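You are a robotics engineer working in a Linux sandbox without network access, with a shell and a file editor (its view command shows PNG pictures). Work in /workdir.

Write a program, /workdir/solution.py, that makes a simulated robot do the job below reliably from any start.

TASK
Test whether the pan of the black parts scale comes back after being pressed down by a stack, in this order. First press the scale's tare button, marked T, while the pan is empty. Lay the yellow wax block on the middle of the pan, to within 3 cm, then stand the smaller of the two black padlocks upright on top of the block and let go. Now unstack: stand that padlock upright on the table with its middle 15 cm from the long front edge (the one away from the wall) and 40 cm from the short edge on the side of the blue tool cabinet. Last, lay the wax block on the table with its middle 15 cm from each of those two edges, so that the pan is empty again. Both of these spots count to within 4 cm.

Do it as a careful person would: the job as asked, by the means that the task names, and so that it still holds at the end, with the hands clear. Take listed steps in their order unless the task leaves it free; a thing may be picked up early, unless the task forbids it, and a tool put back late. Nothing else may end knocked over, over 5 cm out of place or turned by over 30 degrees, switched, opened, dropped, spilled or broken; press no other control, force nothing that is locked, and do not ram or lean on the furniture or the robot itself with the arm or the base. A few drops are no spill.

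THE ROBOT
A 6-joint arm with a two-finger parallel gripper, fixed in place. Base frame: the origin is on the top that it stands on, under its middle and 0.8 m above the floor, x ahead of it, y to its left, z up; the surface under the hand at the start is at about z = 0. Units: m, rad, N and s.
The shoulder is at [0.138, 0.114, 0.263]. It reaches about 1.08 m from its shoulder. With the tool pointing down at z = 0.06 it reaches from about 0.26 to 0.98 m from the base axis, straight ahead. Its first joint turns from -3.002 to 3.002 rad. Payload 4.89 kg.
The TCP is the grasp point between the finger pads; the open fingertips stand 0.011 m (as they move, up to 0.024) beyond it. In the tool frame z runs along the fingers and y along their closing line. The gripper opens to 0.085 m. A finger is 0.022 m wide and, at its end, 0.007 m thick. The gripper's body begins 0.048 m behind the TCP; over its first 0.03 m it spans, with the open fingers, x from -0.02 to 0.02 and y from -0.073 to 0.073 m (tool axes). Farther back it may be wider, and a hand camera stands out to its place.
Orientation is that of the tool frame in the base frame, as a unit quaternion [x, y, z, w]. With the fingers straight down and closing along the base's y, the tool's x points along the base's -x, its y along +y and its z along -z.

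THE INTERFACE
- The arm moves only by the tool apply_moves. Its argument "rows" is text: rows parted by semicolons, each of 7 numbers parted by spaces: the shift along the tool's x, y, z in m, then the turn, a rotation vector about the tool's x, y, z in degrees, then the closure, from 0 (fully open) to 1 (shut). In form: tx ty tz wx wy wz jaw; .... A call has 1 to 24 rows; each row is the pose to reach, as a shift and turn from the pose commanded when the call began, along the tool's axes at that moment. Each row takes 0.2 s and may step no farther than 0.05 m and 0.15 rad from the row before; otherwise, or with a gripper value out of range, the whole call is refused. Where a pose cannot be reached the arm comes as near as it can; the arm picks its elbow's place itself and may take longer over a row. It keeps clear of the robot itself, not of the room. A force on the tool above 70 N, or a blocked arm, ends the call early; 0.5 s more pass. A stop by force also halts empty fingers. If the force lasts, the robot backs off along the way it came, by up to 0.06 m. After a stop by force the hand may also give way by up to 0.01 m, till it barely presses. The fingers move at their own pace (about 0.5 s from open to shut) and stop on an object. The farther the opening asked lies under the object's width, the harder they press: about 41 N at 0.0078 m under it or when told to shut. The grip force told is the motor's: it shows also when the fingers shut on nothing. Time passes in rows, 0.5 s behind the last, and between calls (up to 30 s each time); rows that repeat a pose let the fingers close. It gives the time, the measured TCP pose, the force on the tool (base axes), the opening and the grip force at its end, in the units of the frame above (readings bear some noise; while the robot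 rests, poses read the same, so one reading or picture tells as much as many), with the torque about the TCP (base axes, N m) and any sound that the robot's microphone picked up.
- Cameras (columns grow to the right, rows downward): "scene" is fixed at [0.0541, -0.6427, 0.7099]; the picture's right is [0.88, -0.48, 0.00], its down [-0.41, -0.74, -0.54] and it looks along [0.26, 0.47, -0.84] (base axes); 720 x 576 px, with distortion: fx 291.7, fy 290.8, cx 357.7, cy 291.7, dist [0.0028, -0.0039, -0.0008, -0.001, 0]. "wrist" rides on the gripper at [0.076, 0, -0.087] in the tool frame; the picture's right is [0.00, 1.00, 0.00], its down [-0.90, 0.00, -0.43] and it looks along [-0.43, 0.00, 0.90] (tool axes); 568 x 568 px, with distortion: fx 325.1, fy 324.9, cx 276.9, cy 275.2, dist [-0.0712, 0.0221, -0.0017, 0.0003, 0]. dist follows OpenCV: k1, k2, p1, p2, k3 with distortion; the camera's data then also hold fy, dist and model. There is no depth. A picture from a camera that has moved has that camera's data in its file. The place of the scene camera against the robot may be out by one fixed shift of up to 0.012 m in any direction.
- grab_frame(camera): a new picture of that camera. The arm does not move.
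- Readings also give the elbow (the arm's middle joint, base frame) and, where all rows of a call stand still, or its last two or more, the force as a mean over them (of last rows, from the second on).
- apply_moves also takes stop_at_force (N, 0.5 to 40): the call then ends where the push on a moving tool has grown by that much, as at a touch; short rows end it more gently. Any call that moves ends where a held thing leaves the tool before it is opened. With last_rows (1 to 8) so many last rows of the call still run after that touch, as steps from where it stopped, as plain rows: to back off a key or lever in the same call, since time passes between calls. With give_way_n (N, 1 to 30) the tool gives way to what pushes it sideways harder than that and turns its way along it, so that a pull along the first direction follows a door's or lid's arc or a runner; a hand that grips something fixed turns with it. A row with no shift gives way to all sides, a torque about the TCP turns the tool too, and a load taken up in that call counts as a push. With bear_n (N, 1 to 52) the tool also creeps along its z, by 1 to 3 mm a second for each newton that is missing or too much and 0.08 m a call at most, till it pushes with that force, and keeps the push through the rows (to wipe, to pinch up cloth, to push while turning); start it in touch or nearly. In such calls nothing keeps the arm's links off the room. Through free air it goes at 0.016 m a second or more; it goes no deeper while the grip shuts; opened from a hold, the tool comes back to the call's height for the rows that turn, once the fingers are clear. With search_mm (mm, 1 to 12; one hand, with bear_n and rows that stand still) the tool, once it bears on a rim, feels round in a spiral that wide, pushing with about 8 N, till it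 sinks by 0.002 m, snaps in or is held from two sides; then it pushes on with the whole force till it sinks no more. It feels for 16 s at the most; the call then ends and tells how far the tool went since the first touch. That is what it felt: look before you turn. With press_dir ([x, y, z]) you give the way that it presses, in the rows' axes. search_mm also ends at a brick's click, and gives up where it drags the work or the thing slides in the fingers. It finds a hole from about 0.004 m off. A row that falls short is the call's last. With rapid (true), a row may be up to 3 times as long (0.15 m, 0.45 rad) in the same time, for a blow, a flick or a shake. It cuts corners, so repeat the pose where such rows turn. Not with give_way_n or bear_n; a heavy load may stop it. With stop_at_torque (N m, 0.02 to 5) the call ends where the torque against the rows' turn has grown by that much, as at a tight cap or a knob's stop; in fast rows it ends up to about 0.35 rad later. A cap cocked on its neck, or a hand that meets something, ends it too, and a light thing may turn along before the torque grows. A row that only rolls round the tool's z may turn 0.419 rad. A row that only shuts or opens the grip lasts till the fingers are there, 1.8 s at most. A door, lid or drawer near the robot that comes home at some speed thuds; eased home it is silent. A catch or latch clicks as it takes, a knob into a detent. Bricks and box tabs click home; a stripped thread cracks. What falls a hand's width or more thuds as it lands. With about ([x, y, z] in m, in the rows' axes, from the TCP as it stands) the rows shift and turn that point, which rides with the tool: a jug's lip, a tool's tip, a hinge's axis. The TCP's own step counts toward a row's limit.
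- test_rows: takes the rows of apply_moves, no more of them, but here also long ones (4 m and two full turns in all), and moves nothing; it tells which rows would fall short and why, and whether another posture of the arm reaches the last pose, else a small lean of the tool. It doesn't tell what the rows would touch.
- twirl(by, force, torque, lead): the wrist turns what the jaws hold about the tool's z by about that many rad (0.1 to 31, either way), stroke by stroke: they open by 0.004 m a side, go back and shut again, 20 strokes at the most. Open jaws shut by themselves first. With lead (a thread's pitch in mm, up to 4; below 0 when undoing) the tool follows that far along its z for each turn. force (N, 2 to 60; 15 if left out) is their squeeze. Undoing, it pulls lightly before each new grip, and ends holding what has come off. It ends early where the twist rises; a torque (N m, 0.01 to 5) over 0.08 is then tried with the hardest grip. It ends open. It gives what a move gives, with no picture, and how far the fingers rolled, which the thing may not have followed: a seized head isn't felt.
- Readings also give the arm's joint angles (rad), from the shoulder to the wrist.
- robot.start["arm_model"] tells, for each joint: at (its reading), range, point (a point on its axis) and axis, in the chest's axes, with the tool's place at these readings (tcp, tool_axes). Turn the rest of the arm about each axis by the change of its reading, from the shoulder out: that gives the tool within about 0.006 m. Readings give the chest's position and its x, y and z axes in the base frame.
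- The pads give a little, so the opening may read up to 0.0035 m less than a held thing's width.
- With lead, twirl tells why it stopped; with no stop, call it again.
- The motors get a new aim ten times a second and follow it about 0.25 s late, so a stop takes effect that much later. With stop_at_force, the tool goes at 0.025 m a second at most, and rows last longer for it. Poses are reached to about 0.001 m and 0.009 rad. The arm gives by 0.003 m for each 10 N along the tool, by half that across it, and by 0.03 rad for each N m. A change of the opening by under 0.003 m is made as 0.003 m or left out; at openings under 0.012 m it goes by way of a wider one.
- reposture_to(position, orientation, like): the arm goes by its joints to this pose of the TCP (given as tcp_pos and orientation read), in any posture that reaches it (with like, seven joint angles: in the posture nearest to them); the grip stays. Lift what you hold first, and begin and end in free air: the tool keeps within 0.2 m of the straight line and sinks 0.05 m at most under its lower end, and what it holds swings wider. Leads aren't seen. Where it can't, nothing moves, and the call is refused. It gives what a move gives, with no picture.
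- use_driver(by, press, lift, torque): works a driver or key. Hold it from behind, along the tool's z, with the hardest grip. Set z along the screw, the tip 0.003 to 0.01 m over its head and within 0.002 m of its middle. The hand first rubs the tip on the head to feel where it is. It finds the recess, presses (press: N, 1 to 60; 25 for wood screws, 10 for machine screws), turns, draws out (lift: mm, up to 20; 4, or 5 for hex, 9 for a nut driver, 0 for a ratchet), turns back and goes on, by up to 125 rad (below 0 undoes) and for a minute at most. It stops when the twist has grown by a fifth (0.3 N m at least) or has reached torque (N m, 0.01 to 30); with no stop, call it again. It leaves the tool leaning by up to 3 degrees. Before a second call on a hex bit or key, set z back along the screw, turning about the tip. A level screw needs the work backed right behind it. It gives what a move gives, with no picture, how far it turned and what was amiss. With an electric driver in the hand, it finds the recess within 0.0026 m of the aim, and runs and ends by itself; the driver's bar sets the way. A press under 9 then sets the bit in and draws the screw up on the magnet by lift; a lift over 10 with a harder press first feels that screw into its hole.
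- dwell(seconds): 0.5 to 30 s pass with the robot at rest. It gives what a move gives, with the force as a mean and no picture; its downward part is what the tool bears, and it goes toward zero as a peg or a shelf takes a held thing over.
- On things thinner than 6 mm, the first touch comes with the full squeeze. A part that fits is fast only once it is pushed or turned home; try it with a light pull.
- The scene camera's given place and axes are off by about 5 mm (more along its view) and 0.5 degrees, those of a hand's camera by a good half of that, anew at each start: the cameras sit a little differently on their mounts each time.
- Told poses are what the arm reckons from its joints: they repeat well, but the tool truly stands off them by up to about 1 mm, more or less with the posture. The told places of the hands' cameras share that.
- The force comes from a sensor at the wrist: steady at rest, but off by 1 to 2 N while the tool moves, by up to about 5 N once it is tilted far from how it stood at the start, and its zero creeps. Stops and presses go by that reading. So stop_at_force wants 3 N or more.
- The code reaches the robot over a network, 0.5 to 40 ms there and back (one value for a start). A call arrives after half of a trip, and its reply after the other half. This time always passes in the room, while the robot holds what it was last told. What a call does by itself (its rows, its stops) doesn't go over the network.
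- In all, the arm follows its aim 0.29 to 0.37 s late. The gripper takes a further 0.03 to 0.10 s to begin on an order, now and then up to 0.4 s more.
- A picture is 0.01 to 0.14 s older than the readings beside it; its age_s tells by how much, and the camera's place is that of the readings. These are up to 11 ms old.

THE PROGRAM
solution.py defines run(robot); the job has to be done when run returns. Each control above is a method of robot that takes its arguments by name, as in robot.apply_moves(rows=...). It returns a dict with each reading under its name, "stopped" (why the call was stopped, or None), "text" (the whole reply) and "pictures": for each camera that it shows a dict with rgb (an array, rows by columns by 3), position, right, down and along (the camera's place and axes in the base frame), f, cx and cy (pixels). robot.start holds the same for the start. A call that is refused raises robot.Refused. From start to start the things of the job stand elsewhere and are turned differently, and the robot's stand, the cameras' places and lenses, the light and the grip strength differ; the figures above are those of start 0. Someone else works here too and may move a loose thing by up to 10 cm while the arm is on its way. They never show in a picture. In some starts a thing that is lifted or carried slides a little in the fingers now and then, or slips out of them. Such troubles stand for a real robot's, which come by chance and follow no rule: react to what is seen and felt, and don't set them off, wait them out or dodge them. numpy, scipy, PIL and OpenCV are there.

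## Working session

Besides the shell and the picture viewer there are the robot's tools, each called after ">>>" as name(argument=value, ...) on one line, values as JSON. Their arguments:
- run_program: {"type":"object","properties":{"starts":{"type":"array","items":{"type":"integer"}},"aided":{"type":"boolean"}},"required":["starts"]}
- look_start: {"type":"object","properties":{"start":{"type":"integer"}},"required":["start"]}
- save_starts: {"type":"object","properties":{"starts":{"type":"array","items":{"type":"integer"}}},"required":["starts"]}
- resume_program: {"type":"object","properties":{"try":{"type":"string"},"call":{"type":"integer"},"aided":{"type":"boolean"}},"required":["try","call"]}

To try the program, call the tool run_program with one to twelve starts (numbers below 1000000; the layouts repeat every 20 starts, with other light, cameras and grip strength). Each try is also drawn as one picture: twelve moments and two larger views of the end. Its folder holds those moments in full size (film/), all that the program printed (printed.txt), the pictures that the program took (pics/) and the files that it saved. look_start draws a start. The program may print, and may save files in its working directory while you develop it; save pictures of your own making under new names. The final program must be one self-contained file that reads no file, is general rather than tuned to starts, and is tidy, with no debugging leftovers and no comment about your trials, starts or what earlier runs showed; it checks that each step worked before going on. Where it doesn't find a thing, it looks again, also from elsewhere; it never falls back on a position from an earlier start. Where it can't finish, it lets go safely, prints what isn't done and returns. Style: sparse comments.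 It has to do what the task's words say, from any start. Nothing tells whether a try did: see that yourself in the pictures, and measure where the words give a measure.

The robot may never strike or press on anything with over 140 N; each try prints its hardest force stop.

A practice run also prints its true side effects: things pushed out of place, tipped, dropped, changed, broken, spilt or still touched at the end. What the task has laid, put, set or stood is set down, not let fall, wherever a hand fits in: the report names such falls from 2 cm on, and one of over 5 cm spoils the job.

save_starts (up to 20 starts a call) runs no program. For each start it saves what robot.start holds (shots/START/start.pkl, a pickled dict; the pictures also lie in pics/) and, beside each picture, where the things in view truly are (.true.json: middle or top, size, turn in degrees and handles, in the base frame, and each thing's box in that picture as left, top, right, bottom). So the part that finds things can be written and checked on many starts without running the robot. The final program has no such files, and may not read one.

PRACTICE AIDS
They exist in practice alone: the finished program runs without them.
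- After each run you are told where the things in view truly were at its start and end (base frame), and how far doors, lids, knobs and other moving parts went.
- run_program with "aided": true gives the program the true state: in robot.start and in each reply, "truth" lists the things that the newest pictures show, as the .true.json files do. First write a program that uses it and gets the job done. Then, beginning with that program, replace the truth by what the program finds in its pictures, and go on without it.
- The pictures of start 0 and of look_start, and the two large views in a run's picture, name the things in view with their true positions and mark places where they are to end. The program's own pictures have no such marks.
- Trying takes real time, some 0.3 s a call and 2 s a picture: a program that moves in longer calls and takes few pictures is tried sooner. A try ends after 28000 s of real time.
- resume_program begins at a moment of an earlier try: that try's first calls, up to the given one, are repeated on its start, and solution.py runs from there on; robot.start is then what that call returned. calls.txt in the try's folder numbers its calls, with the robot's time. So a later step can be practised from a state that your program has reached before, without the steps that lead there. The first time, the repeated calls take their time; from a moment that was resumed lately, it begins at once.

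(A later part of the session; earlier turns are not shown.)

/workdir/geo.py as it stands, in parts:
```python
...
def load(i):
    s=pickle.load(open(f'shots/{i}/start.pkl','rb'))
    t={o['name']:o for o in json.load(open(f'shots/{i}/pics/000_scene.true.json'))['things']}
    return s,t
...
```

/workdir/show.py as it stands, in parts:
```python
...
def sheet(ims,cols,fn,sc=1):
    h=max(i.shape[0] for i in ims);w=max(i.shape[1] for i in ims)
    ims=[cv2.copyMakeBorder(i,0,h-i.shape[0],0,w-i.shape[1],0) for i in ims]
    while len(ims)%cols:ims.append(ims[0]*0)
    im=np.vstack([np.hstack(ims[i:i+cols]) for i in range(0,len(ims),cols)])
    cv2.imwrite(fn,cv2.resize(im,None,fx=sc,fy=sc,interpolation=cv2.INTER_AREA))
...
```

>>> run_program(starts=[0,1,2,3,4,6,8,11,12,14,15,19], aided=true)

```text
start 0: the program ran to its end; ended at 159 s after 123 calls; force stops 0; side effects: none; picture: runs/003_start0/film.png
truly, at the start (base frame, m): parts scale tare button middle [0.883, -0.41, 0.019], slid to -0.0 (shut 0.0, open 0.002); wax block middle [0.429, -0.507, 0.014], turned 43.0 degrees; parts scale pan top [0.918, -0.298, 0.018], turned -45.0 degrees; small padlock middle [0.373, 0.116, 0.017], turned -170.0 degrees; wooden table top top [0.371, 0.089, 0.0], turned -45.0 degrees; large lock nut middle [0.548, -0.237, 0.013], turned -45.0 degrees; big padlock shackle middle [0.563, -0.05, 0.052], slid to 0.0001 (shut 0.0, open 0.011); small lock nut middle [0.608, -0.297, 0.012], turned -45.0 degrees; washer middle [0.713, -0.172, 0.015], turned -45.0 degrees; big padlock middle [0.564, -0.051, 0.019], turned -37.0 degrees; nut middle [0.743, -0.193, 0.018], turned -45.0 degrees; steel parts dish middle [0.735, -0.169, 0.021], turned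 -45.0 degrees; bolt middle [0.747, -0.15, 0.023], turned -35.0 degrees; wing nut middle [0.668, -0.357, 0.018], turned -45.0 degrees; twenty-four millimetre spanner middle [0.397, -0.119, 0.005], turned 136.0 degrees; parts scale middle [0.905, -0.311, 0.009], turned -45.0 degrees
truly, at the end (base frame, m): wax block middle [0.619, -0.561, 0.014], turned -37.0 degrees; small padlock middle [0.443, -0.386, 0.017], turned -42.0 degrees; wooden table top top [0.371, 0.089, 0.0], turned -45.0 degrees; wing nut middle [0.668, -0.357, 0.018], turned -45.0 degrees; small padlock shackle middle [0.443, -0.386, 0.044], slid to 0.0001 (shut 0.0, open 0.008); small lock nut middle [0.608, -0.297, 0.012], turned -45.0 degrees; parts scale middle [0.905, -0.311, 0.009], turned -45.0 degrees; steel parts dish middle [0.735, -0.169, 0.021], turned -45.0 degrees
truly, parts that move: parts scale tare button slides from 0 (shut) to 2 (open) mm: -0 at the start, -0 to 1.6 on the way, -0 at the end; big padlock shackle slides from 0 (shut) to 11 (open) mm: 0.1 at the start, 0.1 to 0.1 on the way, 0.1 at the end; small padlock shackle slides from 0 (shut) to 8 (open) mm: 0.1 at the start, 0.1 to 0.1 on the way, 0.1 at the end; bench lamp switch slides from 0 (shut) to 2 (open) mm: -0 at the start, -0 to -0 on the way, -0 at the end; blue padlock shackle slides from 0 (shut) to 9 (open) mm: 0.1 at the start, 0.1 to 0.1 on the way, 0.1 at the end

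start 1: the program ran to its end; ended at 160 s after 109 calls; force stops 0; side effects: none; picture: runs/003_start1/film.png
truly, at the start (base frame, m): wax block middle [0.753, -0.628, 0.014], turned 99.0 degrees; parts scale pan top [0.989, -0.369, 0.018], turned -45.0 degrees; small padlock middle [0.444, 0.045, 0.017], turned -170.0 degrees; wooden table top top [0.442, 0.018, 0.0], turned -45.0 degrees; twenty-four millimetre spanner middle [0.467, -0.19, 0.005], turned 136.0 degrees; twenty-two millimetre spanner middle [0.266, 0.0, 0.004], turned -43.0 degrees; large lock nut middle [0.619, -0.307, 0.013], turned -45.0 degrees; big padlock shackle middle [0.634, -0.121, 0.052], slid to 0.0001 (shut 0.0, open 0.011); small padlock shackle middle [0.444, 0.045, 0.044], slid to 0.0001 (shut 0.0, open 0.008); big padlock middle [0.635, -0.122, 0.019], turned -37.0 degrees; small lock nut middle [0.679, -0.367, 0.012], turned -45.0 degrees
truly, at the end (base frame, m): wax block middle [0.69, -0.632, 0.014], turned 147.0 degrees; parts scale pan top [0.989, -0.369, 0.018], turned -45.0 degrees; small padlock middle [0.515, -0.458, 0.017], turned -39.0 degrees; wooden table top top [0.442, 0.018, 0.0], turned -45.0 degrees; wing nut middle [0.739, -0.428, 0.018], turned -45.0 degrees; parts scale middle [0.976, -0.381, 0.009], turned -45.0 degrees; steel parts dish middle [0.806, -0.24, 0.021], turned -45.0 degrees; bolt middle [0.818, -0.22, 0.023], turned -35.0 degrees
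truly, parts that move: big padlock shackle slides from 0 (shut) to 11 (open) mm: 0.1 at the start, 0.1 to 0.1 on the way, 0.1 at the end; small padlock shackle slides from 0 (shut) to 8 (open) mm: 0.1 at the start, 0.1 to 0.1 on the way, 0.1 at the end; parts scale tare button slides from 0 (shut) to 2 (open) mm: -0 at the start, -0 to 1 on the way, -0 at the end; bench lamp switch slides from 0 (shut) to 2 (open) mm: -0 at the start, -0 to -0 on the way, -0 at the end; blue padlock shackle slides from 0 (shut) to 9 (open) mm: 0.1 at the start, 0.1 to 0.1 on the way, 0.1 at the end; degreaser spray trigger turns from 0 (shut) to 20 (open) degrees: -0 at the start, -0 to -0 on the way, -0 at the end

start 2: the program crashed; ended at 91 s after 57 calls; force stops 0; side effects: none; picture: runs/003_start2/film.png
truly, at the start (base frame, m): parts scale tare button middle [0.883, -0.41, 0.019], slid to -0.0 (shut 0.0, open 0.002); wax block middle [0.393, -0.393, 0.014], turned 116.0 degrees; parts scale pan top [0.918, -0.298, 0.018], turned -45.0 degrees; small padlock middle [0.373, 0.116, 0.017], turned -170.0 degrees; wooden table top top [0.371, 0.089, 0.0], turned -45.0 degrees; big padlock shackle middle [0.563, -0.05, 0.052], slid to 0.0001 (shut 0.0, open 0.011); small padlock shackle middle [0.374, 0.116, 0.044], slid to 0.0001 (shut 0.0, open 0.008); big padlock middle [0.564, -0.051, 0.019], turned -37.0 degrees; nineteen millimetre spanner middle [0.454, 0.259, 0.004], turned -95.0 degrees; seventeen millimetre spanner middle [0.363, 0.232, 0.003], turned -64.0 degrees; twenty-four millimetre spanner middle [0.397, -0.119, 0.005], turned 136.0 degrees; bench lamp plug middle [0.875, 0.31, 0.1], turned -45.0 degrees; bolt middle [0.747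, -0.15, 0.023], turned -35.0 degrees; washer middle [0.713, -0.172, 0.015], turned -45.0 degrees; steel parts dish middle [0.735, -0.169, 0.021], turned -45.0 degrees; twenty-two millimetre spanner middle [0.196, 0.07, 0.004], turned -43.0 degrees
truly, at the end (base frame, m): parts scale tare button middle [0.883, -0.41, 0.019], slid to -0.0 (shut 0.0, open 0.002); wax block middle [0.923, -0.299, 0.032], turned -7.0 degrees; parts scale pan top [0.918, -0.298, 0.018], turned -45.0 degrees; small padlock middle [0.844, -0.233, 0.017], turned 21.0 degrees; wooden table top top [0.371, 0.089, 0.0], turned -45.0 degrees; small padlock shackle middle [0.844, -0.233, 0.044], slid to 0.0001 (shut 0.0, open 0.008); parts scale middle [0.905, -0.311, 0.009], turned -45.0 degrees; nut middle [0.743, -0.193, 0.018], turned -45.0 degrees; steel parts dish middle [0.735, -0.169, 0.021], turned -45.0 degrees; bolt middle [0.747, -0.15, 0.023], turned -35.0 degrees; bench lamp switch middle [1.037, -0.169, 0.022], slid to -0.0 (shut 0.0, open 0.002); washer middle [0.713, -0.172, 0.015], turned -45.0 degrees; bench lamp middle [1.019, -0.085, 0.228], turned -135.0 degrees; wing nut middle [0.668, -0.357, 0.018], turned -45.0 degrees; small lock nut middle [0.608, -0.297, 0.012], turned -45.0 degrees; large lock nut middle [0.548, -0.237, 0.013], turned -45.0 degrees
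truly, parts that move: parts scale tare button slides from 0 (shut) to 2 (open) mm: -0 at the start, -0 to 1.1 on the way, -0 at the end; big padlock shackle slides from 0 (shut) to 11 (open) mm: 0.1 at the start, 0.1 to 0.1 on the way, 0.1 at the end; small padlock shackle slides from 0 (shut) to 8 (open) mm: 0.1 at the start, 0.1 to 0.1 on the way, 0.1 at the end; bench lamp switch slides from 0 (shut) to 2 (open) mm: -0 at the start, -0 to -0 on the way, -0 at the end; blue padlock shackle slides from 0 (shut) to 9 (open) mm: 0.1 at the start, 0.1 to 0.1 on the way, 0.1 at the end
Traceback (most recent call last):
  File "solution.py", line 189, in run
    try: job(spy)
         ~~~^^^^^
  File "solution.py", line 241, in job
    move('small padlock',.037,0,.045,.007,pan+.028*UP)
    ~~~~^^^^^^^^^^^^^^^^^^^^^^^^^^^^^^^^^^^^^^^^^^^^^^
  File "solution.py", line 236, in move
    arm.grip(op);arm.line(at_height(arm.pose,.15));arm.grip(OPEN);look('left '+name)
                 ~~~~~~~~^^^^^^^^^^^^^^^^^^^^^^^^^
  File "solution.py", line 151, in line
    return self.follow(self.steps([self.pose, self.unwound(pose)], pace), **options)
           ~~~~~~~~~~~^^^^^^^^^^^^^^^^^^^^^^^^^^^^^^^^^^^^^^^^^^^^^^^^^^^^^^^^^^^^^^
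  File "solution.py", line 141, in follow
    self.reading = self.robot.apply_moves(rows=text, **options)
                   ~~~~~~~~~~~~~~~~~~~~~~^^^^^^^^^^^^^^^^^^^^^^
  File "solution.py", line 186, in <lambda>
    return lambda **kw:s.note(n,kw,getattr(s.r,n)(**kw))
                                   ~~~~~~~~~~~~~~^^^^^^
Refused: row 1 steps farther than a row can; nothing moved

start 3: the program ran to its end; ended at 179 s after 137 calls; force stops 0; side effects: wax was dropped, not set down; picture: runs/003_start3/film.png
truly, at the start (base frame, m): parts scale tare button middle [0.883, -0.411, 0.019], slid to -0.0 (shut 0.0, open 0.002); wax block middle [0.705, -0.6, 0.014], turned 172.0 degrees; parts scale pan top [0.918, -0.298, 0.018], turned -45.0 degrees; small padlock middle [0.373, 0.116, 0.017], turned -170.0 degrees; wooden table top top [0.371, 0.088, 0.0], turned -45.0 degrees; small lock nut middle [0.608, -0.297, 0.012], turned -45.0 degrees; large lock nut middle [0.548, -0.237, 0.013], turned -45.0 degrees; wing nut middle [0.668, -0.357, 0.018], turned -45.0 degrees; twenty-four millimetre spanner middle [0.397, -0.12, 0.005], turned 136.0 degrees; big padlock shackle middle [0.563, -0.051, 0.052], slid to 0.0001 (shut 0.0, open 0.011); nut middle [0.742, -0.194, 0.018], turned -45.0 degrees; steel parts dish middle [0.735, -0.17, 0.021], turned -45.0 degrees; big padlock middle [0.564, -0.051, 0.019], turned -37.0 degrees
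truly, at the end (base frame, m): parts scale tare button middle [0.883, -0.411, 0.019], slid to -0.0 (shut 0.0, open 0.002); wax block middle [0.788, -0.464, 0.014], turned -158.0 degrees; wing nut middle [0.668, -0.357, 0.018], turned -45.0 degrees; parts scale middle [0.905, -0.311, 0.009], turned -45.0 degrees; steel parts dish middle [0.735, -0.17, 0.021], turned -45.0 degrees
truly, parts that move: parts scale tare button slides from 0 (shut) to 2 (open) mm: -0 at the start, -0 to 0.9 on the way, -0 at the end; big padlock shackle slides from 0 (shut) to 11 (open) mm: 0.1 at the start, 0.1 to 0.1 on the way, 0.1 at the end; small padlock shackle slides from 0 (shut) to 8 (open) mm: 0.1 at the start, 0.1 to 0.1 on the way, 0.1 at the end; bench lamp switch slides from 0 (shut) to 2 (open) mm: -0 at the start, -0 to -0 on the way, -0 at the end

start 4: the program ran to its end; ended at 151 s after 105 calls; force stops 0; side effects: none; picture: runs/003_start4/film.png
truly, at the start (base frame, m): parts scale tare button middle [0.919, -0.446, 0.019], slid to -0.0 (shut 0.0, open 0.002); wax block middle [0.379, -0.455, 0.014], turned 104.0 degrees; parts scale pan top [0.953, -0.333, 0.018], turned -45.0 degrees; small padlock middle [0.408, 0.081, 0.017], turned -170.0 degrees; wooden table top top [0.407, 0.053, 0.0], turned -45.0 degrees; large lock nut middle [0.583, -0.272, 0.013], turned -45.0 degrees; small lock nut middle [0.644, -0.332, 0.012], turned -45.0 degrees; wing nut middle [0.704, -0.392, 0.018], turned -45.0 degrees; twenty-four millimetre spanner middle [0.432, -0.155, 0.005], turned 136.0 degrees
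truly, at the end (base frame, m): wax block middle [0.654, -0.597, 0.014], turned -37.0 degrees; small padlock middle [0.48, -0.422, 0.017], turned -42.0 degrees; wooden table top top [0.407, 0.053, 0.0], turned -45.0 degrees; wing nut middle [0.704, -0.392, 0.018], turned -45.0 degrees; small padlock shackle middle [0.479, -0.421, 0.044], slid to 0.0001 (shut 0.0, open 0.008); small lock nut middle [0.644, -0.332, 0.012], turned -45.0 degrees; large lock nut middle [0.583, -0.272, 0.013], turned -45.0 degrees; parts scale middle [0.941, -0.346, 0.009], turned -45.0 degrees; nut middle [0.778, -0.229, 0.018], turned -45.0 degrees; washer middle [0.748, -0.208, 0.015], turned -45.0 degrees; steel parts dish middle [0.771, -0.205, 0.021], turned -45.0 degrees; bolt middle [0.782, -0.185, 0.023], turned -35.0 degrees
truly, parts that move: parts scale tare button slides from 0 (shut) to 2 (open) mm: -0 at the start, -0 to 1.5 on the way, -0 at the end; big padlock shackle slides from 0 (shut) to 11 (open) mm: 0.1 at the start, 0.1 to 0.1 on the way, 0.1 at the end; small padlock shackle slides from 0 (shut) to 8 (open) mm: 0.1 at the start, 0.1 to 0.1 on the way, 0.1 at the end; bench lamp switch slides from 0 (shut) to 2 (open) mm: -0 at the start, -0 to -0 on the way, -0 at the end

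start 6: the program ran to its end; ended at 135 s after 103 calls; force stops 0; side effects: none; picture: runs/003_start6/film.png
truly, at the start (base frame, m): parts scale tare button middle [0.883, -0.411, 0.019], slid to -0.0 (shut 0.0, open 0.002); wax block middle [0.407, -0.264, 0.014], turned -86.0 degrees; parts scale pan top [0.918, -0.298, 0.018], turned -45.0 degrees; small padlock middle [0.373, 0.116, 0.017], turned -170.0 degrees; wooden table top top [0.371, 0.088, 0.0], turned -45.0 degrees
truly, at the end (base frame, m): parts scale tare button middle [0.883, -0.411, 0.019], slid to -0.0 (shut 0.0, open 0.002); wax block middle [0.619, -0.562, 0.014], turned 143.0 degrees; parts scale pan top [0.918, -0.298, 0.018], turned -45.0 degrees; small padlock middle [0.444, -0.387, 0.017], turned -42.0 degrees; wooden table top top [0.371, 0.088, 0.0], turned -45.0 degrees; wing nut middle [0.668, -0.357, 0.018], turned -45.0 degrees; parts scale middle [0.905, -0.311, 0.009], turned -45.0 degrees; nut middle [0.742, -0.194, 0.018], turned -45.0 degrees; washer middle [0.713, -0.173, 0.015], turned -45.0 degrees; steel parts dish middle [0.735, -0.17, 0.021], turned -45.0 degrees; bolt middle [0.747, -0.15, 0.023], turned -35.0 degrees
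truly, parts that move: parts scale tare button slides from 0 (shut) to 2 (open) mm: -0 at the start, -0 to 2 on the way, -0 at the end; big padlock shackle slides from 0 (shut) to 11 (open) mm: 0.1 at the start, 0.1 to 0.1 on the way, 0.1 at the end; small padlock shackle slides from 0 (shut) to 8 (open) mm: 0.1 at the start, 0.1 to 0.1 on the way, 0.1 at the end; bench lamp switch slides from 0 (shut) to 2 (open) mm: -0 at the start, -0 to -0 on the way, -0 at the end; blue padlock shackle slides from 0 (shut) to 9 (open) mm: 0.1 at the start, 0.1 to 0.1 on the way, 0.1 at the end

start 8: the program ran to its end; ended at 149 s after 106 calls; force stops 0; side effects: none; picture: runs/003_start8/film.png
truly, at the start (base frame, m): parts scale tare button middle [0.954, -0.481, 0.019], slid to -0.0 (shut 0.0, open 0.002); wax block middle [0.571, -0.471, 0.014], turned -128.0 degrees; parts scale pan top [0.989, -0.369, 0.018], turned -45.0 degrees; small padlock middle [0.444, 0.045, 0.017], turned -170.0 degrees; wooden table top top [0.442, 0.018, 0.0], turned -45.0 degrees; twenty-four millimetre spanner middle [0.467, -0.19, 0.005], turned 136.0 degrees; large lock nut middle [0.619, -0.307, 0.013], turned -45.0 degrees
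truly, at the end (base frame, m): wax block middle [0.69, -0.632, 0.014], turned 147.0 degrees; small padlock middle [0.515, -0.458, 0.017], turned -39.0 degrees; wooden table top top [0.442, 0.018, 0.0], turned -45.0 degrees; wing nut middle [0.739, -0.428, 0.018], turned -45.0 degrees; small padlock shackle middle [0.514, -0.457, 0.044], slid to 0.0001 (shut 0.0, open 0.008); small lock nut middle [0.679, -0.367, 0.012], turned -45.0 degrees; large lock nut middle [0.619, -0.307, 0.013], turned -45.0 degrees; nut middle [0.813, -0.264, 0.018], turned -45.0 degrees; washer middle [0.784, -0.243, 0.015], turned -45.0 degrees; steel parts dish middle [0.806, -0.24, 0.021], turned -45.0 degrees
truly, parts that move: parts scale tare button slides from 0 (shut) to 2 (open) mm: -0 at the start, -0 to 1.6 on the way, -0 at the end; small padlock shackle slides from 0 (shut) to 8 (open) mm: 0.1 at the start, 0.1 to 0.1 on the way, 0.1 at the end; big padlock shackle slides from 0 (shut) to 11 (open) mm: 0.1 at the start, 0.1 to 0.1 on the way, 0.1 at the end; bench lamp switch slides from 0 (shut) to 2 (open) mm: -0 at the start, -0 to -0 on the way, -0 at the end

start 11: the program ran to its end; ended at 146 s after 105 calls; force stops 0; side effects: none; picture: runs/003_start11/film.png
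truly, at the start (base frame, m): wax block middle [0.514, -0.479, 0.014], turned -118.0 degrees; parts scale pan top [0.953, -0.333, 0.018], turned -45.0 degrees; small padlock middle [0.408, 0.081, 0.017], turned -170.0 degrees; wooden table top top [0.407, 0.053, 0.0], turned -45.0 degrees; big padlock shackle middle [0.599, -0.086, 0.052], slid to 0.0001 (shut 0.0, open 0.011); big padlock middle [0.599, -0.086, 0.019], turned -37.0 degrees; twenty-four millimetre spanner middle [0.432, -0.155, 0.005], turned 136.0 degrees; large lock nut middle [0.583, -0.272, 0.013], turned -45.0 degrees; small padlock shackle middle [0.409, 0.081, 0.044], slid to 0.0001 (shut 0.0, open 0.008); small lock nut middle [0.644, -0.332, 0.012], turned -45.0 degrees; washer middle [0.748, -0.208, 0.015], turned -45.0 degrees; bolt middle [0.782, -0.185, 0.023], turned -35.0 degrees; steel parts dish middle [0.771, -0.205, 0.021], turned -45.0 degrees; nut middle [0.778, -0.229, 0.018], turned -45.0 degrees; wing nut middle [0.704, -0.392, 0.018], turned -45.0 degrees; twenty-two millimetre spanner middle [0.231, 0.035, 0.004], turned -43.0 degrees
truly, at the end (base frame, m): wax block middle [0.655, -0.597, 0.014], turned 144.0 degrees; parts scale pan top [0.953, -0.333, 0.018], turned -45.0 degrees; small padlock middle [0.479, -0.423, 0.017], turned -43.0 degrees; wooden table top top [0.407, 0.053, 0.0], turned -45.0 degrees; wing nut middle [0.704, -0.392, 0.018], turned -45.0 degrees; small lock nut middle [0.644, -0.332, 0.012], turned -45.0 degrees; parts scale middle [0.941, -0.346, 0.009], turned -45.0 degrees; steel parts dish middle [0.771, -0.205, 0.021], turned -45.0 degrees
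truly, parts that move: big padlock shackle slides from 0 (shut) to 11 (open) mm: 0.1 at the start, 0.1 to 0.1 on the way, 0.1 at the end; small padlock shackle slides from 0 (shut) to 8 (open) mm: 0.1 at the start, 0.1 to 0.1 on the way, 0.1 at the end; parts scale tare button slides from 0 (shut) to 2 (open) mm: -0 at the start, -0 to 0.7 on the way, -0 at the end; bench lamp switch slides from 0 (shut) to 2 (open) mm: -0 at the start, -0 to -0 on the way, -0 at the end; blue padlock shackle slides from 0 (shut) to 9 (open) mm: 0.1 at the start, 0.1 to 0.1 on the way, 0.1 at the end

start 12: the program ran to its end; ended at 174 s after 115 calls; force stops 0; side effects: none; picture: runs/003_start12/film.png
truly, at the start (base frame, m): wax block middle [0.816, -0.532, 0.014], turned -125.0 degrees; parts scale pan top [0.989, -0.369, 0.018], turned -45.0 degrees; small padlock middle [0.444, 0.045, 0.017], turned -170.0 degrees; wooden table top top [0.442, 0.018, 0.0], turned -45.0 degrees; large lock nut middle [0.619, -0.307, 0.013], turned -45.0 degrees; twenty-four millimetre spanner middle [0.467, -0.19, 0.005], turned 136.0 degrees; big padlock shackle middle [0.634, -0.121, 0.052], slid to 0.0001 (shut 0.0, open 0.011); big padlock middle [0.635, -0.122, 0.019], turned -37.0 degrees; small lock nut middle [0.679, -0.367, 0.012], turned -45.0 degrees; washer middle [0.784, -0.243, 0.015], turned -45.0 degrees; steel parts dish middle [0.806, -0.24, 0.021], turned -45.0 degrees; bolt middle [0.818, -0.22, 0.023], turned -35.0 degrees; nut middle [0.813, -0.264, 0.018], turned -45.0 degrees; small padlock shackle middle [0.444, 0.045, 0.044], slid to 0.0001 (shut 0.0, open 0.008); twenty-two millimetre spanner middle [0.266, 0.0, 0.004], turned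 -43.0 degrees
truly, at the end (base frame, m): wax block middle [0.69, -0.631, 0.014], turned -34.0 degrees; parts scale pan top [0.989, -0.369, 0.018], turned -45.0 degrees; small padlock middle [0.515, -0.457, 0.017], turned -39.0 degrees; wooden table top top [0.442, 0.018, 0.0], turned -45.0 degrees; wing nut middle [0.739, -0.428, 0.018], turned -45.0 degrees; parts scale middle [0.976, -0.381, 0.009], turned -45.0 degrees; steel parts dish middle [0.806, -0.24, 0.021], turned -45.0 degrees; bolt middle [0.818, -0.22, 0.023], turned -35.0 degrees
truly, parts that move: big padlock shackle slides from 0 (shut) to 11 (open) mm: 0.1 at the start, 0.1 to 0.1 on the way, 0.1 at the end; small padlock shackle slides from 0 (shut) to 8 (open) mm: 0.1 at the start, 0.1 to 0.1 on the way, 0.1 at the end; parts scale tare button slides from 0 (shut) to 2 (open) mm: -0 at the start, -0 to 1 on the way, -0 at the end; bench lamp switch slides from 0 (shut) to 2 (open) mm: -0 at the start, -0 to -0 on the way, -0 at the end; blue padlock shackle slides from 0 (shut) to 9 (open) mm: 0.1 at the start, 0.1 to 0.1 on the way, 0.1 at the end; degreaser spray trigger turns from 0 (shut) to 20 (open) degrees: -0 at the start, -0 to -0 on the way, -0 at the end

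start 14: the program ran to its end; ended at 120 s after 81 calls; force stops 0; side effects: padlock tipped; picture: runs/003_start14/film.png
truly, at the start (base frame, m): parts scale tare button middle [0.919, -0.446, 0.019], slid to -0.0 (shut 0.0, open 0.002); wax block middle [0.703, -0.541, 0.014], turned -55.0 degrees; parts scale pan top [0.953, -0.333, 0.018], turned -45.0 degrees; small padlock middle [0.408, 0.081, 0.017], turned -170.0 degrees; wooden table top top [0.407, 0.053, 0.0], turned -45.0 degrees; small padlock shackle middle [0.409, 0.081, 0.044], slid to 0.0001 (shut 0.0, open 0.008); nineteen millimetre spanner middle [0.489, 0.224, 0.004], turned -95.0 degrees; seventeen millimetre spanner middle [0.399, 0.197, 0.003], turned -64.0 degrees; big padlock shackle middle [0.599, -0.086, 0.052], slid to 0.0001 (shut 0.0, open 0.011); big padlock middle [0.599, -0.086, 0.019], turned -37.0 degrees; twenty-two millimetre spanner middle [0.231, 0.035, 0.004], turned -43.0 degrees; twenty-four millimetre spanner middle [0.432, -0.155, 0.005], turned 136.0 degrees; small padlock key middle [0.333, 0.359, 0.001], turned 25.0 degrees
truly, at the end (base frame, m): parts scale tare button middle [0.919, -0.446, 0.019], slid to -0.0 (shut 0.0, open 0.002); wax block middle [0.958, -0.334, 0.032], turned -7.0 degrees; parts scale pan top [0.953, -0.333, 0.018], turned -45.0 degrees; small padlock middle [0.406, 0.046, 0.008], turned -173.0 degrees; wooden table top top [0.407, 0.053, 0.0], turned -45.0 degrees; small padlock shackle middle [0.41, 0.019, 0.007], slid to 0.0001 (shut 0.0, open 0.008); seventeen millimetre spanner middle [0.399, 0.197, 0.003], turned -64.0 degrees; nineteen millimetre spanner middle [0.489, 0.224, 0.004], turned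 -95.0 degrees; big padlock shackle middle [0.599, -0.086, 0.052], slid to 0.0001 (shut 0.0, open 0.011); twenty-two millimetre spanner middle [0.231, 0.035, 0.004], turned -43.0 degrees; big padlock middle [0.599, -0.086, 0.019], turned -37.0 degrees; twenty-four millimetre spanner middle [0.432, -0.155, 0.005], turned 136.0 degrees; large lock nut middle [0.583, -0.272, 0.013], turned -45.0 degrees; big padlock key middle [0.276, 0.375, 0.001], turned 65.0 degrees; washer middle [0.748, -0.208, 0.015], turned -45.0 degrees; bolt middle [0.782, -0.185, 0.023], turned -35.0 degrees
truly, parts that move: parts scale tare button slides from 0 (shut) to 2 (open) mm: -0 at the start, -0 to 2 on the way, -0 at the end; small padlock shackle slides from 0 (shut) to 8 (open) mm: 0.1 at the start, 0.1 to 0.1 on the way, 0.1 at the end; big padlock shackle slides from 0 (shut) to 11 (open) mm: 0.1 at the start, 0.1 to 0.1 on the way, 0.1 at the end; bench lamp switch slides from 0 (shut) to 2 (open) mm: -0 at the start, -0 to -0 on the way, -0 at the end; blue padlock shackle slides from 0 (shut) to 9 (open) mm: 0.1 at the start, 0.1 to 0.1 on the way, 0.1 at the end
fell over

start 15: the program ran to its end; ended at 142 s after 105 calls; force stops 0; side effects: none; picture: runs/003_start15/film.png
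truly, at the start (base frame, m): parts scale tare button middle [0.919, -0.517, 0.019], slid to -0.0 (shut 0.0, open 0.002); wax block middle [0.491, -0.665, 0.014], turned -11.0 degrees; parts scale pan top [0.953, -0.404, 0.018], turned -45.0 degrees; small padlock middle [0.408, 0.01, 0.017], turned -170.0 degrees; wooden table top top [0.407, -0.018, 0.0], turned -45.0 degrees; twenty-four millimetre spanner middle [0.432, -0.226, 0.005], turned 136.0 degrees; large lock nut middle [0.583, -0.343, 0.013], turned -45.0 degrees; twenty-two millimetre spanner middle [0.231, -0.036, 0.004], turned -43.0 degrees; big padlock shackle middle [0.599, -0.157, 0.052], slid to 0.0001 (shut 0.0, open 0.011); small padlock shackle middle [0.409, 0.01, 0.044], slid to 0.0001 (shut 0.0, open 0.008); big padlock middle [0.599, -0.157, 0.019], turned -37.0 degrees; small lock nut middle [0.643, -0.403, 0.012], turned -45.0 degrees
truly, at the end (base frame, m): wax block middle [0.655, -0.668, 0.014], turned -40.0 degrees; small padlock middle [0.48, -0.494, 0.017], turned -45.0 degrees; wooden table top top [0.407, -0.018, 0.0], turned -45.0 degrees; wing nut middle [0.704, -0.463, 0.018], turned -45.0 degrees; small padlock shackle middle [0.479, -0.493, 0.044], slid to 0.0001 (shut 0.0, open 0.008); small lock nut middle [0.643, -0.403, 0.012], turned -45.0 degrees; large lock nut middle [0.583, -0.343, 0.013], turned -45.0 degrees; nut middle [0.778, -0.3, 0.018], turned -45.0 degrees; washer middle [0.748, -0.279, 0.015], turned -45.0 degrees; steel parts dish middle [0.771, -0.276, 0.021], turned -45.0 degrees; bolt middle [0.782, -0.256, 0.023], turned -35.0 degrees
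truly, parts that move: parts scale tare button slides from 0 (shut) to 2 (open) mm: -0 at the start, -0 to 2 on the way, -0 at the end; big padlock shackle slides from 0 (shut) to 11 (open) mm: 0.1 at the start, 0.1 to 0.1 on the way, 0.1 at the end; small padlock shackle slides from 0 (shut) to 8 (open) mm: 0.1 at the start, 0.1 to 0.1 on the way, 0.1 at the end; bench lamp switch slides from 0 (shut) to 2 (open) mm: -0 at the start, -0 to -0 on the way, -0 at the end

start 19: the program crashed; ended at 92 s after 62 calls; force stops 0; side effects: none; picture: runs/003_start19/film.png
truly, at the start (base frame, m): parts scale tare button middle [0.919, -0.446, 0.019], slid to -0.0 (shut 0.0, open 0.002); wax block middle [0.425, -0.544, 0.014], turned -48.0 degrees; parts scale pan top [0.953, -0.333, 0.018], turned -45.0 degrees; small padlock middle [0.408, 0.081, 0.017], turned -170.0 degrees; wooden table top top [0.407, 0.053, 0.0], turned -45.0 degrees; twenty-four millimetre spanner middle [0.432, -0.155, 0.005], turned 136.0 degrees
truly, at the end (base frame, m): parts scale tare button middle [0.919, -0.446, 0.019], slid to -0.0 (shut 0.0, open 0.002); wax block middle [0.957, -0.333, 0.032], turned -11.0 degrees; parts scale pan top [0.953, -0.333, 0.018], turned -45.0 degrees; small padlock middle [0.694, -0.124, 0.017], turned 86.0 degrees; wooden table top top [0.407, 0.053, 0.0], turned -45.0 degrees; small padlock shackle middle [0.694, -0.125, 0.044], slid to 0.0001 (shut 0.0, open 0.008); bolt middle [0.782, -0.185, 0.023], turned -35.0 degrees; washer middle [0.748, -0.208, 0.015], turned -45.0 degrees; steel parts dish middle [0.771, -0.205, 0.021], turned -45.0 degrees; nut middle [0.778, -0.229, 0.018], turned -45.0 degrees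; big padlock shackle middle [0.599, -0.086, 0.052], slid to 0.0001 (shut 0.0, open 0.011); big padlock middle [0.599, -0.086, 0.019], turned -37.0 degrees; large lock nut middle [0.583, -0.272, 0.013], turned -45.0 degrees; small lock nut middle [0.644, -0.332, 0.012], turned -45.0 degrees; wing nut middle [0.704, -0.392, 0.018], turned -45.0 degrees; parts scale middle [0.941, -0.346, 0.009], turned -45.0 degrees
truly, parts that move: parts scale tare button slides from 0 (shut) to 2 (open) mm: -0 at the start, -0 to 1.1 on the way, -0 at the end; big padlock shackle slides from 0 (shut) to 11 (open) mm: 0.1 at the start, 0.1 to 0.1 on the way, 0.1 at the end; small padlock shackle slides from 0 (shut) to 8 (open) mm: 0.1 at the start, 0.1 to 0.1 on the way, 0.1 at the end; bench lamp switch slides from 0 (shut) to 2 (open) mm: -0 at the start, -0 to -0 on the way, -0 at the end
Traceback (most recent call last):
  File "solution.py", line 189, in run
    try: job(spy)
         ~~~^^^^^
  File "solution.py", line 241, in job
    move('small padlock',.037,0,.045,.007,pan+.028*UP)
    ~~~~^^^^^^^^^^^^^^^^^^^^^^^^^^^^^^^^^^^^^^^^^^^^^^
  File "solution.py", line 236, in move
    arm.grip(op);arm.line(at_height(arm.pose,.15));arm.grip(OPEN);look('left '+name)
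                 ~~~~~~~~^^^^^^^^^^^^^^^^^^^^^^^^^
  File "solution.py", line 151, in line
    return self.follow(self.steps([self.pose, self.unwound(pose)], pace), **options)
           ~~~~~~~~~~~^^^^^^^^^^^^^^^^^^^^^^^^^^^^^^^^^^^^^^^^^^^^^^^^^^^^^^^^^^^^^^
  File "solution.py", line 141, in follow
    self.reading = self.robot.apply_moves(rows=text, **options)
                   ~~~~~~~~~~~~~~~~~~~~~~^^^^^^^^^^^^^^^^^^^^^^
  File "solution.py", line 186, in <lambda>
    return lambda **kw:s.note(n,kw,getattr(s.r,n)(**kw))
                                   ~~~~~~~~~~~~~~^^^^^^
Refused: row 1 steps farther than a row can; nothing moved
```

```bash
cd /workdir; cat > inhand.py <<'E'
import pickle,sys,glob,numpy as np
from scipy.spatial.transform import Rotation
np.set_printoptions(precision=0,suppress=True,linewidth=200)
for d in sorted(glob.glob(f'runs/{sys.argv[1]}*')):
    L=pickle.load(open(d+'/log.pkl','rb'));print(d);T={};ref=None;prev={}
    for i,(n,tag,kw,r) in enumerate(L):
        t={o['name']:o for o in r.get('truth',[])}
        if 'tcp_pos' in r:p=np.array(r['tcp_pos']);R=Rotation.from_quat(r['orientation']).as_matrix();gw=r['grip_width'];gf=r['grip_force']
        if r.get('stopped') and 'changed' not in r['stopped'] or r.get('heard') and tag!='press':print('   !',i,tag,r['t'],(r['stopped'] or '')[:50],r.get('heard'),p*1000,gw)
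        if n=='grab_frame':
            k,_,name=tag.partition(' ')
            for nm in ('wax block','small padlock','parts scale','big padlock','steel parts dish'):
                if nm in t:
                    if nm in prev and np.linalg.norm(np.array(t[nm]['centre'])-prev[nm]['centre'])>.005 and not(nm==name and k in('lift','carried','placed')):print('   moved',i,tag,nm,prev[nm]['centre'],prev[nm]['yaw'],t[nm]['centre'],t[nm]['yaw'],t[nm]['tilt'])
                    prev[nm]=t[nm]
            if name in t and k in('grip','lift','carried','placed'):
                o=t[name];h=np.arctan2(R[1,1],R[0,1])+np.pi/2;rel=Rotation.from_euler('z',-h).apply(o['centre']-p)*1000
                if k=='grip':ref=rel
                if np.abs(rel-ref).max()>1.9 or o['tilt']>1:print('  ',i,tag,rel-ref,'tilt',o['tilt'],gw,gf)
E
python3 inhand.py 003
```

```text
runs/003_start0
   ! 96 carry 134.1 stopped in row 11: the held thing left the tool; t thud [ 633. -543.  140.] 0.0452
   moved 100 left wax block wax block [0.923, -0.299, 0.124] -8.0 [0.694, -0.496, 0.014] -22.0 0
runs/003_start1
runs/003_start11
runs/003_start12
   moved 25 near wax block wax block [0.816, -0.532, 0.014] -125.0 [0.774, -0.577, 0.014] -124.0 0
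   moved 28 high wax block wax block [0.774, -0.577, 0.014] -124.0 [0.748, -0.605, 0.014] -124.0 0
runs/003_start14
   ! 55 lift 97.1 stopped in row 5: the held thing left the tool; th None [414.  83. 136.] 0.0
   moved 59 left small padlock small padlock [0.408, 0.081, 0.017] -170.0 [0.404, 0.073, 0.017] -168.0 0
   ! 71 lift 112.3 stopped in row 5: the held thing left the tool; th None [411.  74. 140.] 0.0
   moved 75 left small padlock small padlock [0.404, 0.073, 0.017] -168.0 [0.406, 0.046, 0.008] -173.0 90
runs/003_start15
runs/003_start19
   moved 25 near wax block wax block [0.425, -0.544, 0.014] -48.0 [0.421, -0.485, 0.014] -47.0 0
   moved 28 high wax block wax block [0.421, -0.485, 0.014] -47.0 [0.418, -0.444, 0.014] -48.0 0
   39 carried wax block [ 0.  1. -4.] tilt 0 0.0517 16.9
   42 placed wax block [ 0.  2. -4.] tilt 0 0.0517 17.1
   ! 60 carry 90.7 stopped in row 18: the held thing left the tool; t thud [ 733. -162.  140.] 0.0
runs/003_start2
   ! 55 carry 90.0 stopped in row 5: the held thing left the tool; th thud [ 878. -268.  140.] 0.0
runs/003_start3
   53 carried small padlock [-1.  0. -2.] tilt 7 0.0151 20.6
   56 placed small padlock [-1. -0. -2.] tilt 0 0.0151 20.4
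   74 carried small padlock [-0.  1. -1.] tilt 4 0.0151 20.9
   ! 94 carry 132.4 stopped in row 10: the held thing left the tool; t thud [ 674. -509.  140.] 0.0456
   moved 98 left wax block wax block [0.923, -0.299, 0.125] 173.0 [0.739, -0.464, 0.014] 158.0 0
   ! 110 lift 149.6 stopped in row 5: the held thing left the tool; th None [ 736. -462.  140.] 0.0449
   moved 114 left wax block wax block [0.74, -0.464, 0.014] 158.0 [0.705, -0.441, 0.014] -157.0 0
   moved 125 grip wax block wax block [0.705, -0.441, 0.014] -157.0 [0.788, -0.464, 0.014] -158.0 0
   127 lift wax block [  -0.    1. -112.] tilt 0 0.0452 0.0
   129 carried wax block [  11.  234. -112.] tilt 0 0.0452 0.1
   132 placed wax block [ 13. 234.   4.] tilt 0 0.0452 0.2
runs/003_start4
runs/003_start6
runs/003_start8
   moved 28 grip wax block wax block [0.571, -0.471, 0.014] -128.0 [0.57, -0.415, 0.014] -129.0 0
   30 lift wax block [ -1.   0. -94.] tilt 0 0.0456 0.1
   32 carried wax block [-452. -155.  -98.] tilt 0 0.0456 0.1
   35 placed wax block [-452. -156.    0.] tilt 0 0.0456 0.6
   moved 63 left small padlock small padlock [0.996, -0.37, 0.055] -11.0 [0.997, -0.373, 0.035] -12.0 0
   moved 84 left small padlock wax block [0.57, -0.415, 0.014] -129.0 [0.576, -0.411, 0.014] -132.0 0
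```

```bash
cd /workdir; cat > data.py <<'E'
import pickle,json,glob,cv2,numpy as np,os
def pic(d,i,c):
    p=json.load(open(f'{d}/pics/{i:03d}_{c}.json'));p={k:(np.array(v,float) if isinstance(v,list) else v) for k,v in p.items()}
    p['rgb']=cv2.imread(f'{d}/pics/{i:03d}_{c}.png')[...,::-1].copy();return p
def frames(d,want=lambda tag,c:True):
    L=pickle.load(open(d+'/log.pkl','rb'));T={}
    for i,(n,tag,kw,r) in enumerate(L):
        T=dict(T,**{o['name']:o for o in r.get('truth',[])})
        if 'tcp_pos' in r:rd=r
        for c in r['cams']:
            if want(tag,c):yield i,tag,c,pic(d,i,c),T,rd
def runs(pat):return sorted(glob.glob(f'runs/{pat}*'),key=lambda d:(d.split('_')[0],int(d.split('start')[1].split('_')[0])))
E
python3 - <<'E'
from data import *;from show import sheet
ims=[]
for d in runs('003'):
    L=pickle.load(open(d+'/log.pkl','rb'));print(d,[(r.get('heard'),r['tcp_pos'][2],r['force'][2]) for n,t,k,r in L if t=='press' and 'stop_at_force' in k])
    for i,tag,c,p,T,rd in frames(d,lambda t,c:t=='mid wax block'):
        ims.append(p['rgb'][130:430,130:430,::-1]);break
for d in runs('003'):
    for i,tag,c,p,T,rd in frames(d,lambda t,c:t=='near wax block'):
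        ims.append(p['rgb'][200:500,130:430,::-1]);break
sheet(ims,6,'v/a.png',.85)
E
```

```text
runs/003_start0 [('click', 0.0452, 1.6)]Traceback (most recent call last):
  File "<stdin>", line 5, in <module>
  File "/workdir/data.py", line 11, in frames
    if want(tag,c):yield i,tag,c,pic(d,i,c),T,rd
                                 ~~~^^^^^^^
  File "/workdir/data.py", line 3, in pic
    p=json.load(open(f'{d}/pics/{i:03d}_{c}.json'));p={k:(np.array(v,float) if isinstance(v,list) else v) for k,v in p.items()}
                ~~~~^^^^^^^^^^^^^^^^^^^^^^^^^^^^^^
FileNotFoundError: [Errno 2] No such file or directory: 'runs/003_start0/pics/023_wrist.json'
```

View /workdir/v/a.png

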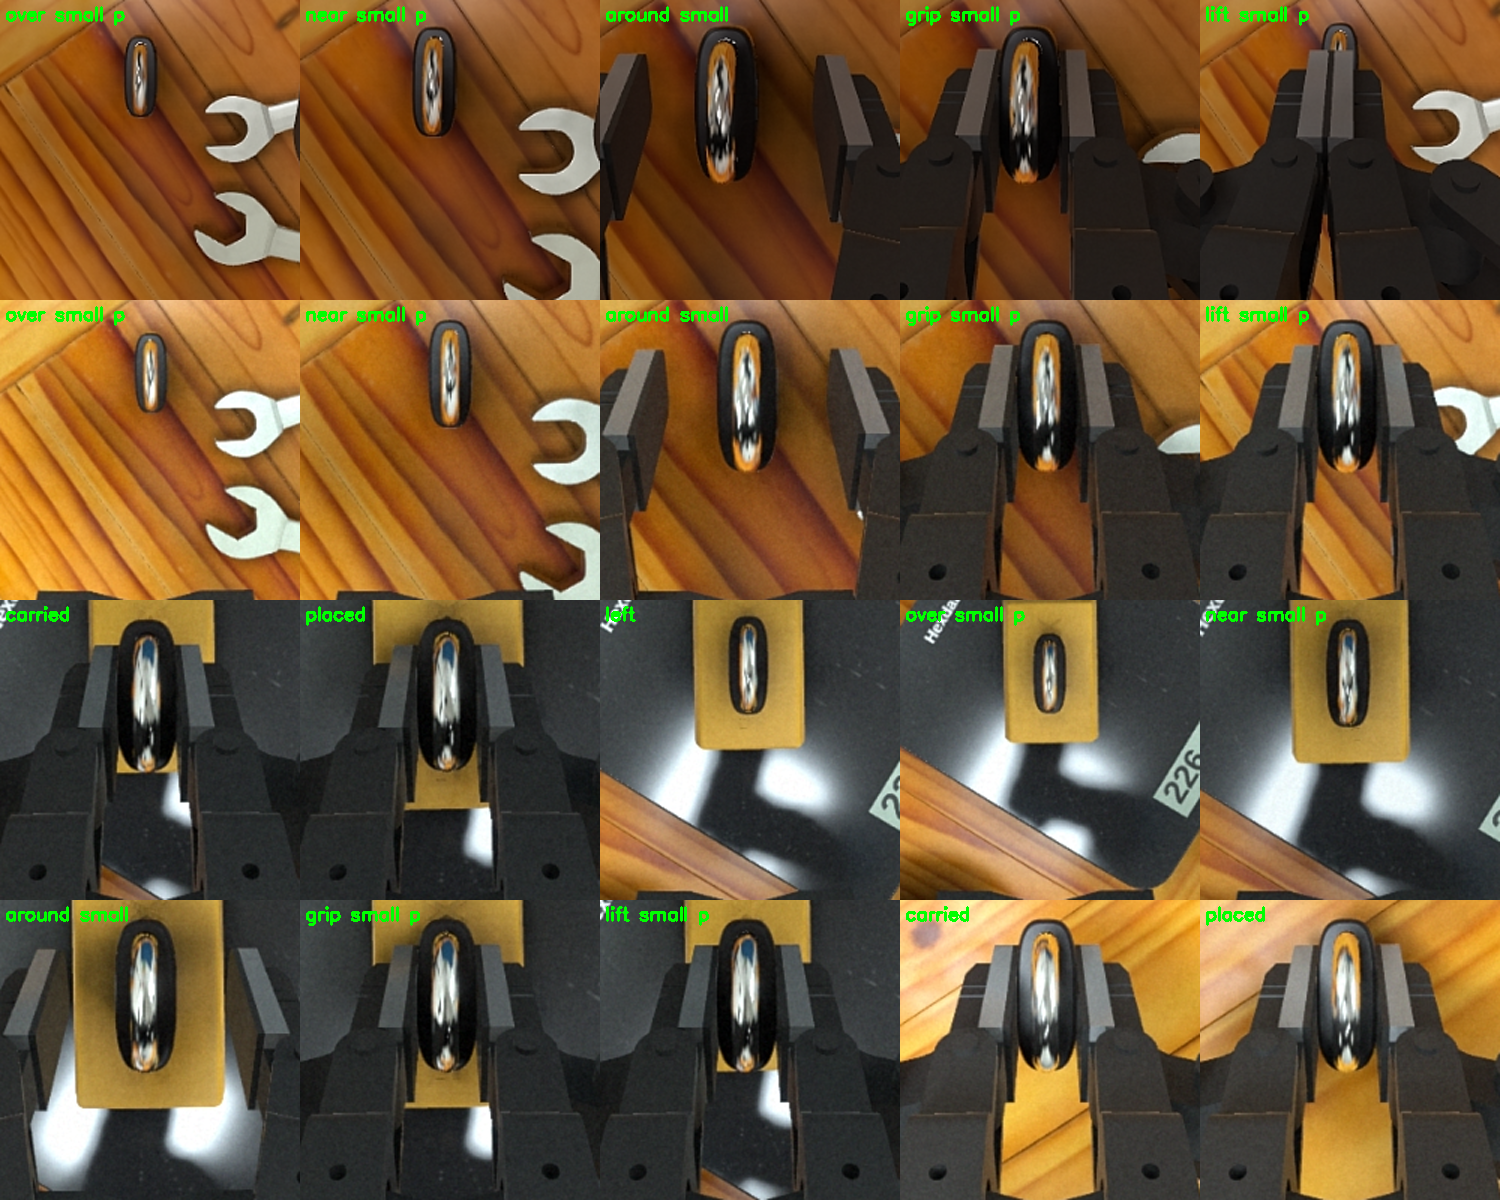

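```bash
cd /workdir; ls runs/003_start0/pics | grep png | tr '\n' ' '; head -12 runs/003_start0/calls.txt | cut -c1-120; python3 - <<'E'
import pickle
L=pickle.load(open('runs/003_start0/log.pkl','rb'));print([(i,r['cams']) for i,(n,t,k,r) in enumerate(L) if r['cams']])
E
```

```text
000_scene.png 000_wrist.png 002_wrist.png 005_wrist.png 007_wrist.png 008_scene.png 010_wrist.png 013_wrist.png 026_wrist.png 029_wrist.png 031_wrist.png 035_wrist.png 037_wrist.png 040_wrist.png 043_wrist.png 048_wrist.png 049_scene.png 053_wrist.png 055_wrist.png 058_wrist.png 061_wrist.png 064_wrist.png 068_wrist.png 072_wrist.png 076_wrist.png 080_wrist.png 082_wrist.png 084_wrist.png 088_wrist.png 090_wrist.png 093_wrist.png 096_wrist.png 101_wrist.png 104_wrist.png 107_wrist.png 109_wrist.png 113_wrist.png 115_wrist.png 121_wrist.png 122_scene.png 125_wrist.png 127_wrist.png 129_wrist.png 133_wrist.png 135_wrist.png 137_wrist.png 141_wrist.png 145_wrist.png 146_scene.png 1 2.1 s apply_moves
2 2.1 s grab_frame
3 5.0 s apply_moves
4 5.0 s grab_frame
5 7.5 s apply_moves
6 7.5 s grab_frame
7 7.6 s grab_frame
8 11.3 s apply_moves
9 11.3 s grab_frame
10 13.8 s apply_moves
11 13.8 s grab_frame
12 16.2 s apply_moves
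[(0, ['scene', 'wrist']), (2, ['wrist']), (4, ['wrist']), (6, ['wrist']), (7, ['scene']), (9, ['wrist']), (11, ['wrist']), (21, ['wrist']), (23, ['wrist']), (25, ['wrist']), (28, ['wrist']), (30, ['wrist']), (32, ['wrist']), (35, ['wrist']), (39, ['wrist']), (40, ['scene']), (43, ['wrist']), (45, ['wrist']), (47, ['wrist']), (50, ['wrist']), (52, ['wrist']), (55, ['wrist']), (58, ['wrist']), (62, ['wrist']), (65, ['wrist']), (67, ['wrist']), (69, ['wrist']), (72, ['wrist']), (74, ['wrist']), (76, ['wrist']), (79, ['wrist']), (83, ['wrist']), (86, ['wrist']), (88, ['wrist']), (90, ['wrist']), (93, ['wrist']), (95, ['wrist']), (100, ['wrist']), (101, ['scene']), (104, ['wrist']), (106, ['wrist']), (108, ['wrist']), (111, ['wrist']), (113, ['wrist']), (115, ['wrist']), (118, ['wrist']), (122, ['wrist']), (123, ['scene'])]
```

```bash
cd /workdir; cat > data.py <<'E'
import pickle,json,glob,cv2,numpy as np,os
def pic(f):
    p=json.load(open(f[:-3]+'json'));p={k:(np.array(v,float) if isinstance(v,list) else v) for k,v in p.items()}
    p['rgb']=cv2.imread(f)[...,::-1].copy();return p
def frames(d,want=lambda tag,c:True):
    L=pickle.load(open(d+'/log.pkl','rb'));T={};fs=iter(sorted(glob.glob(d+'/pics/*.png')))
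    for i,(n,tag,kw,r) in enumerate(L):
        T=dict(T,**{o['name']:o for o in r.get('truth',[])})
        if 'tcp_pos' in r:rd=r
        for c in r['cams']:
            f=next(fs);assert c in f
            if want(tag,c):yield i,tag,c,pic(f),T,rd
def runs(pat):return sorted(glob.glob(f'runs/{pat}*'),key=lambda d:(d.split('_')[0],int(d.split('start')[1].split('_')[0])))
E
python3 - <<'E' && echo done
from data import *;from show import sheet
ims=[]
for d in runs('003'):
    L=pickle.load(open(d+'/log.pkl','rb'));print(d,[(r.get('heard'),r['tcp_pos'][2],r['force'][2]) for n,t,k,r in L if t=='press' and 'stop_at_force' in k])
    for i,tag,c,p,T,rd in frames(d,lambda t,c:t=='mid wax block'):
        ims.append(p['rgb'][130:430,130:430,::-1]);break
for d in runs('003'):
    for i,tag,c,p,T,rd in frames(d,lambda t,c:t=='near wax block'):
        ims.append(p['rgb'][200:500,130:430,::-1]);break
sheet(ims,6,'v/wax.png',.8)
E
```

```text
runs/003_start0 [('click', 0.0452, 1.6)]
runs/003_start1 [('click', 0.0458, 2.9)]
runs/003_start2 [('click', 0.0454, 2.7)]
runs/003_start3 [('click', 0.0461, 3.7)]
runs/003_start4 [('click', 0.0459, 1.5)]
runs/003_start6 [('click', 0.0428, 5.8)]
runs/003_start8 [('click', 0.0449, 2.0)]
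runs/003_start11 [('click', 0.0454, 3.9)]
runs/003_start12 [('click', 0.0454, 2.2)]
runs/003_start14 [('click', 0.0435, 8.1)]
runs/003_start15 [('click', 0.0438, 5.0)]
runs/003_start19 [('click', 0.0457, 2.7)]
done
```

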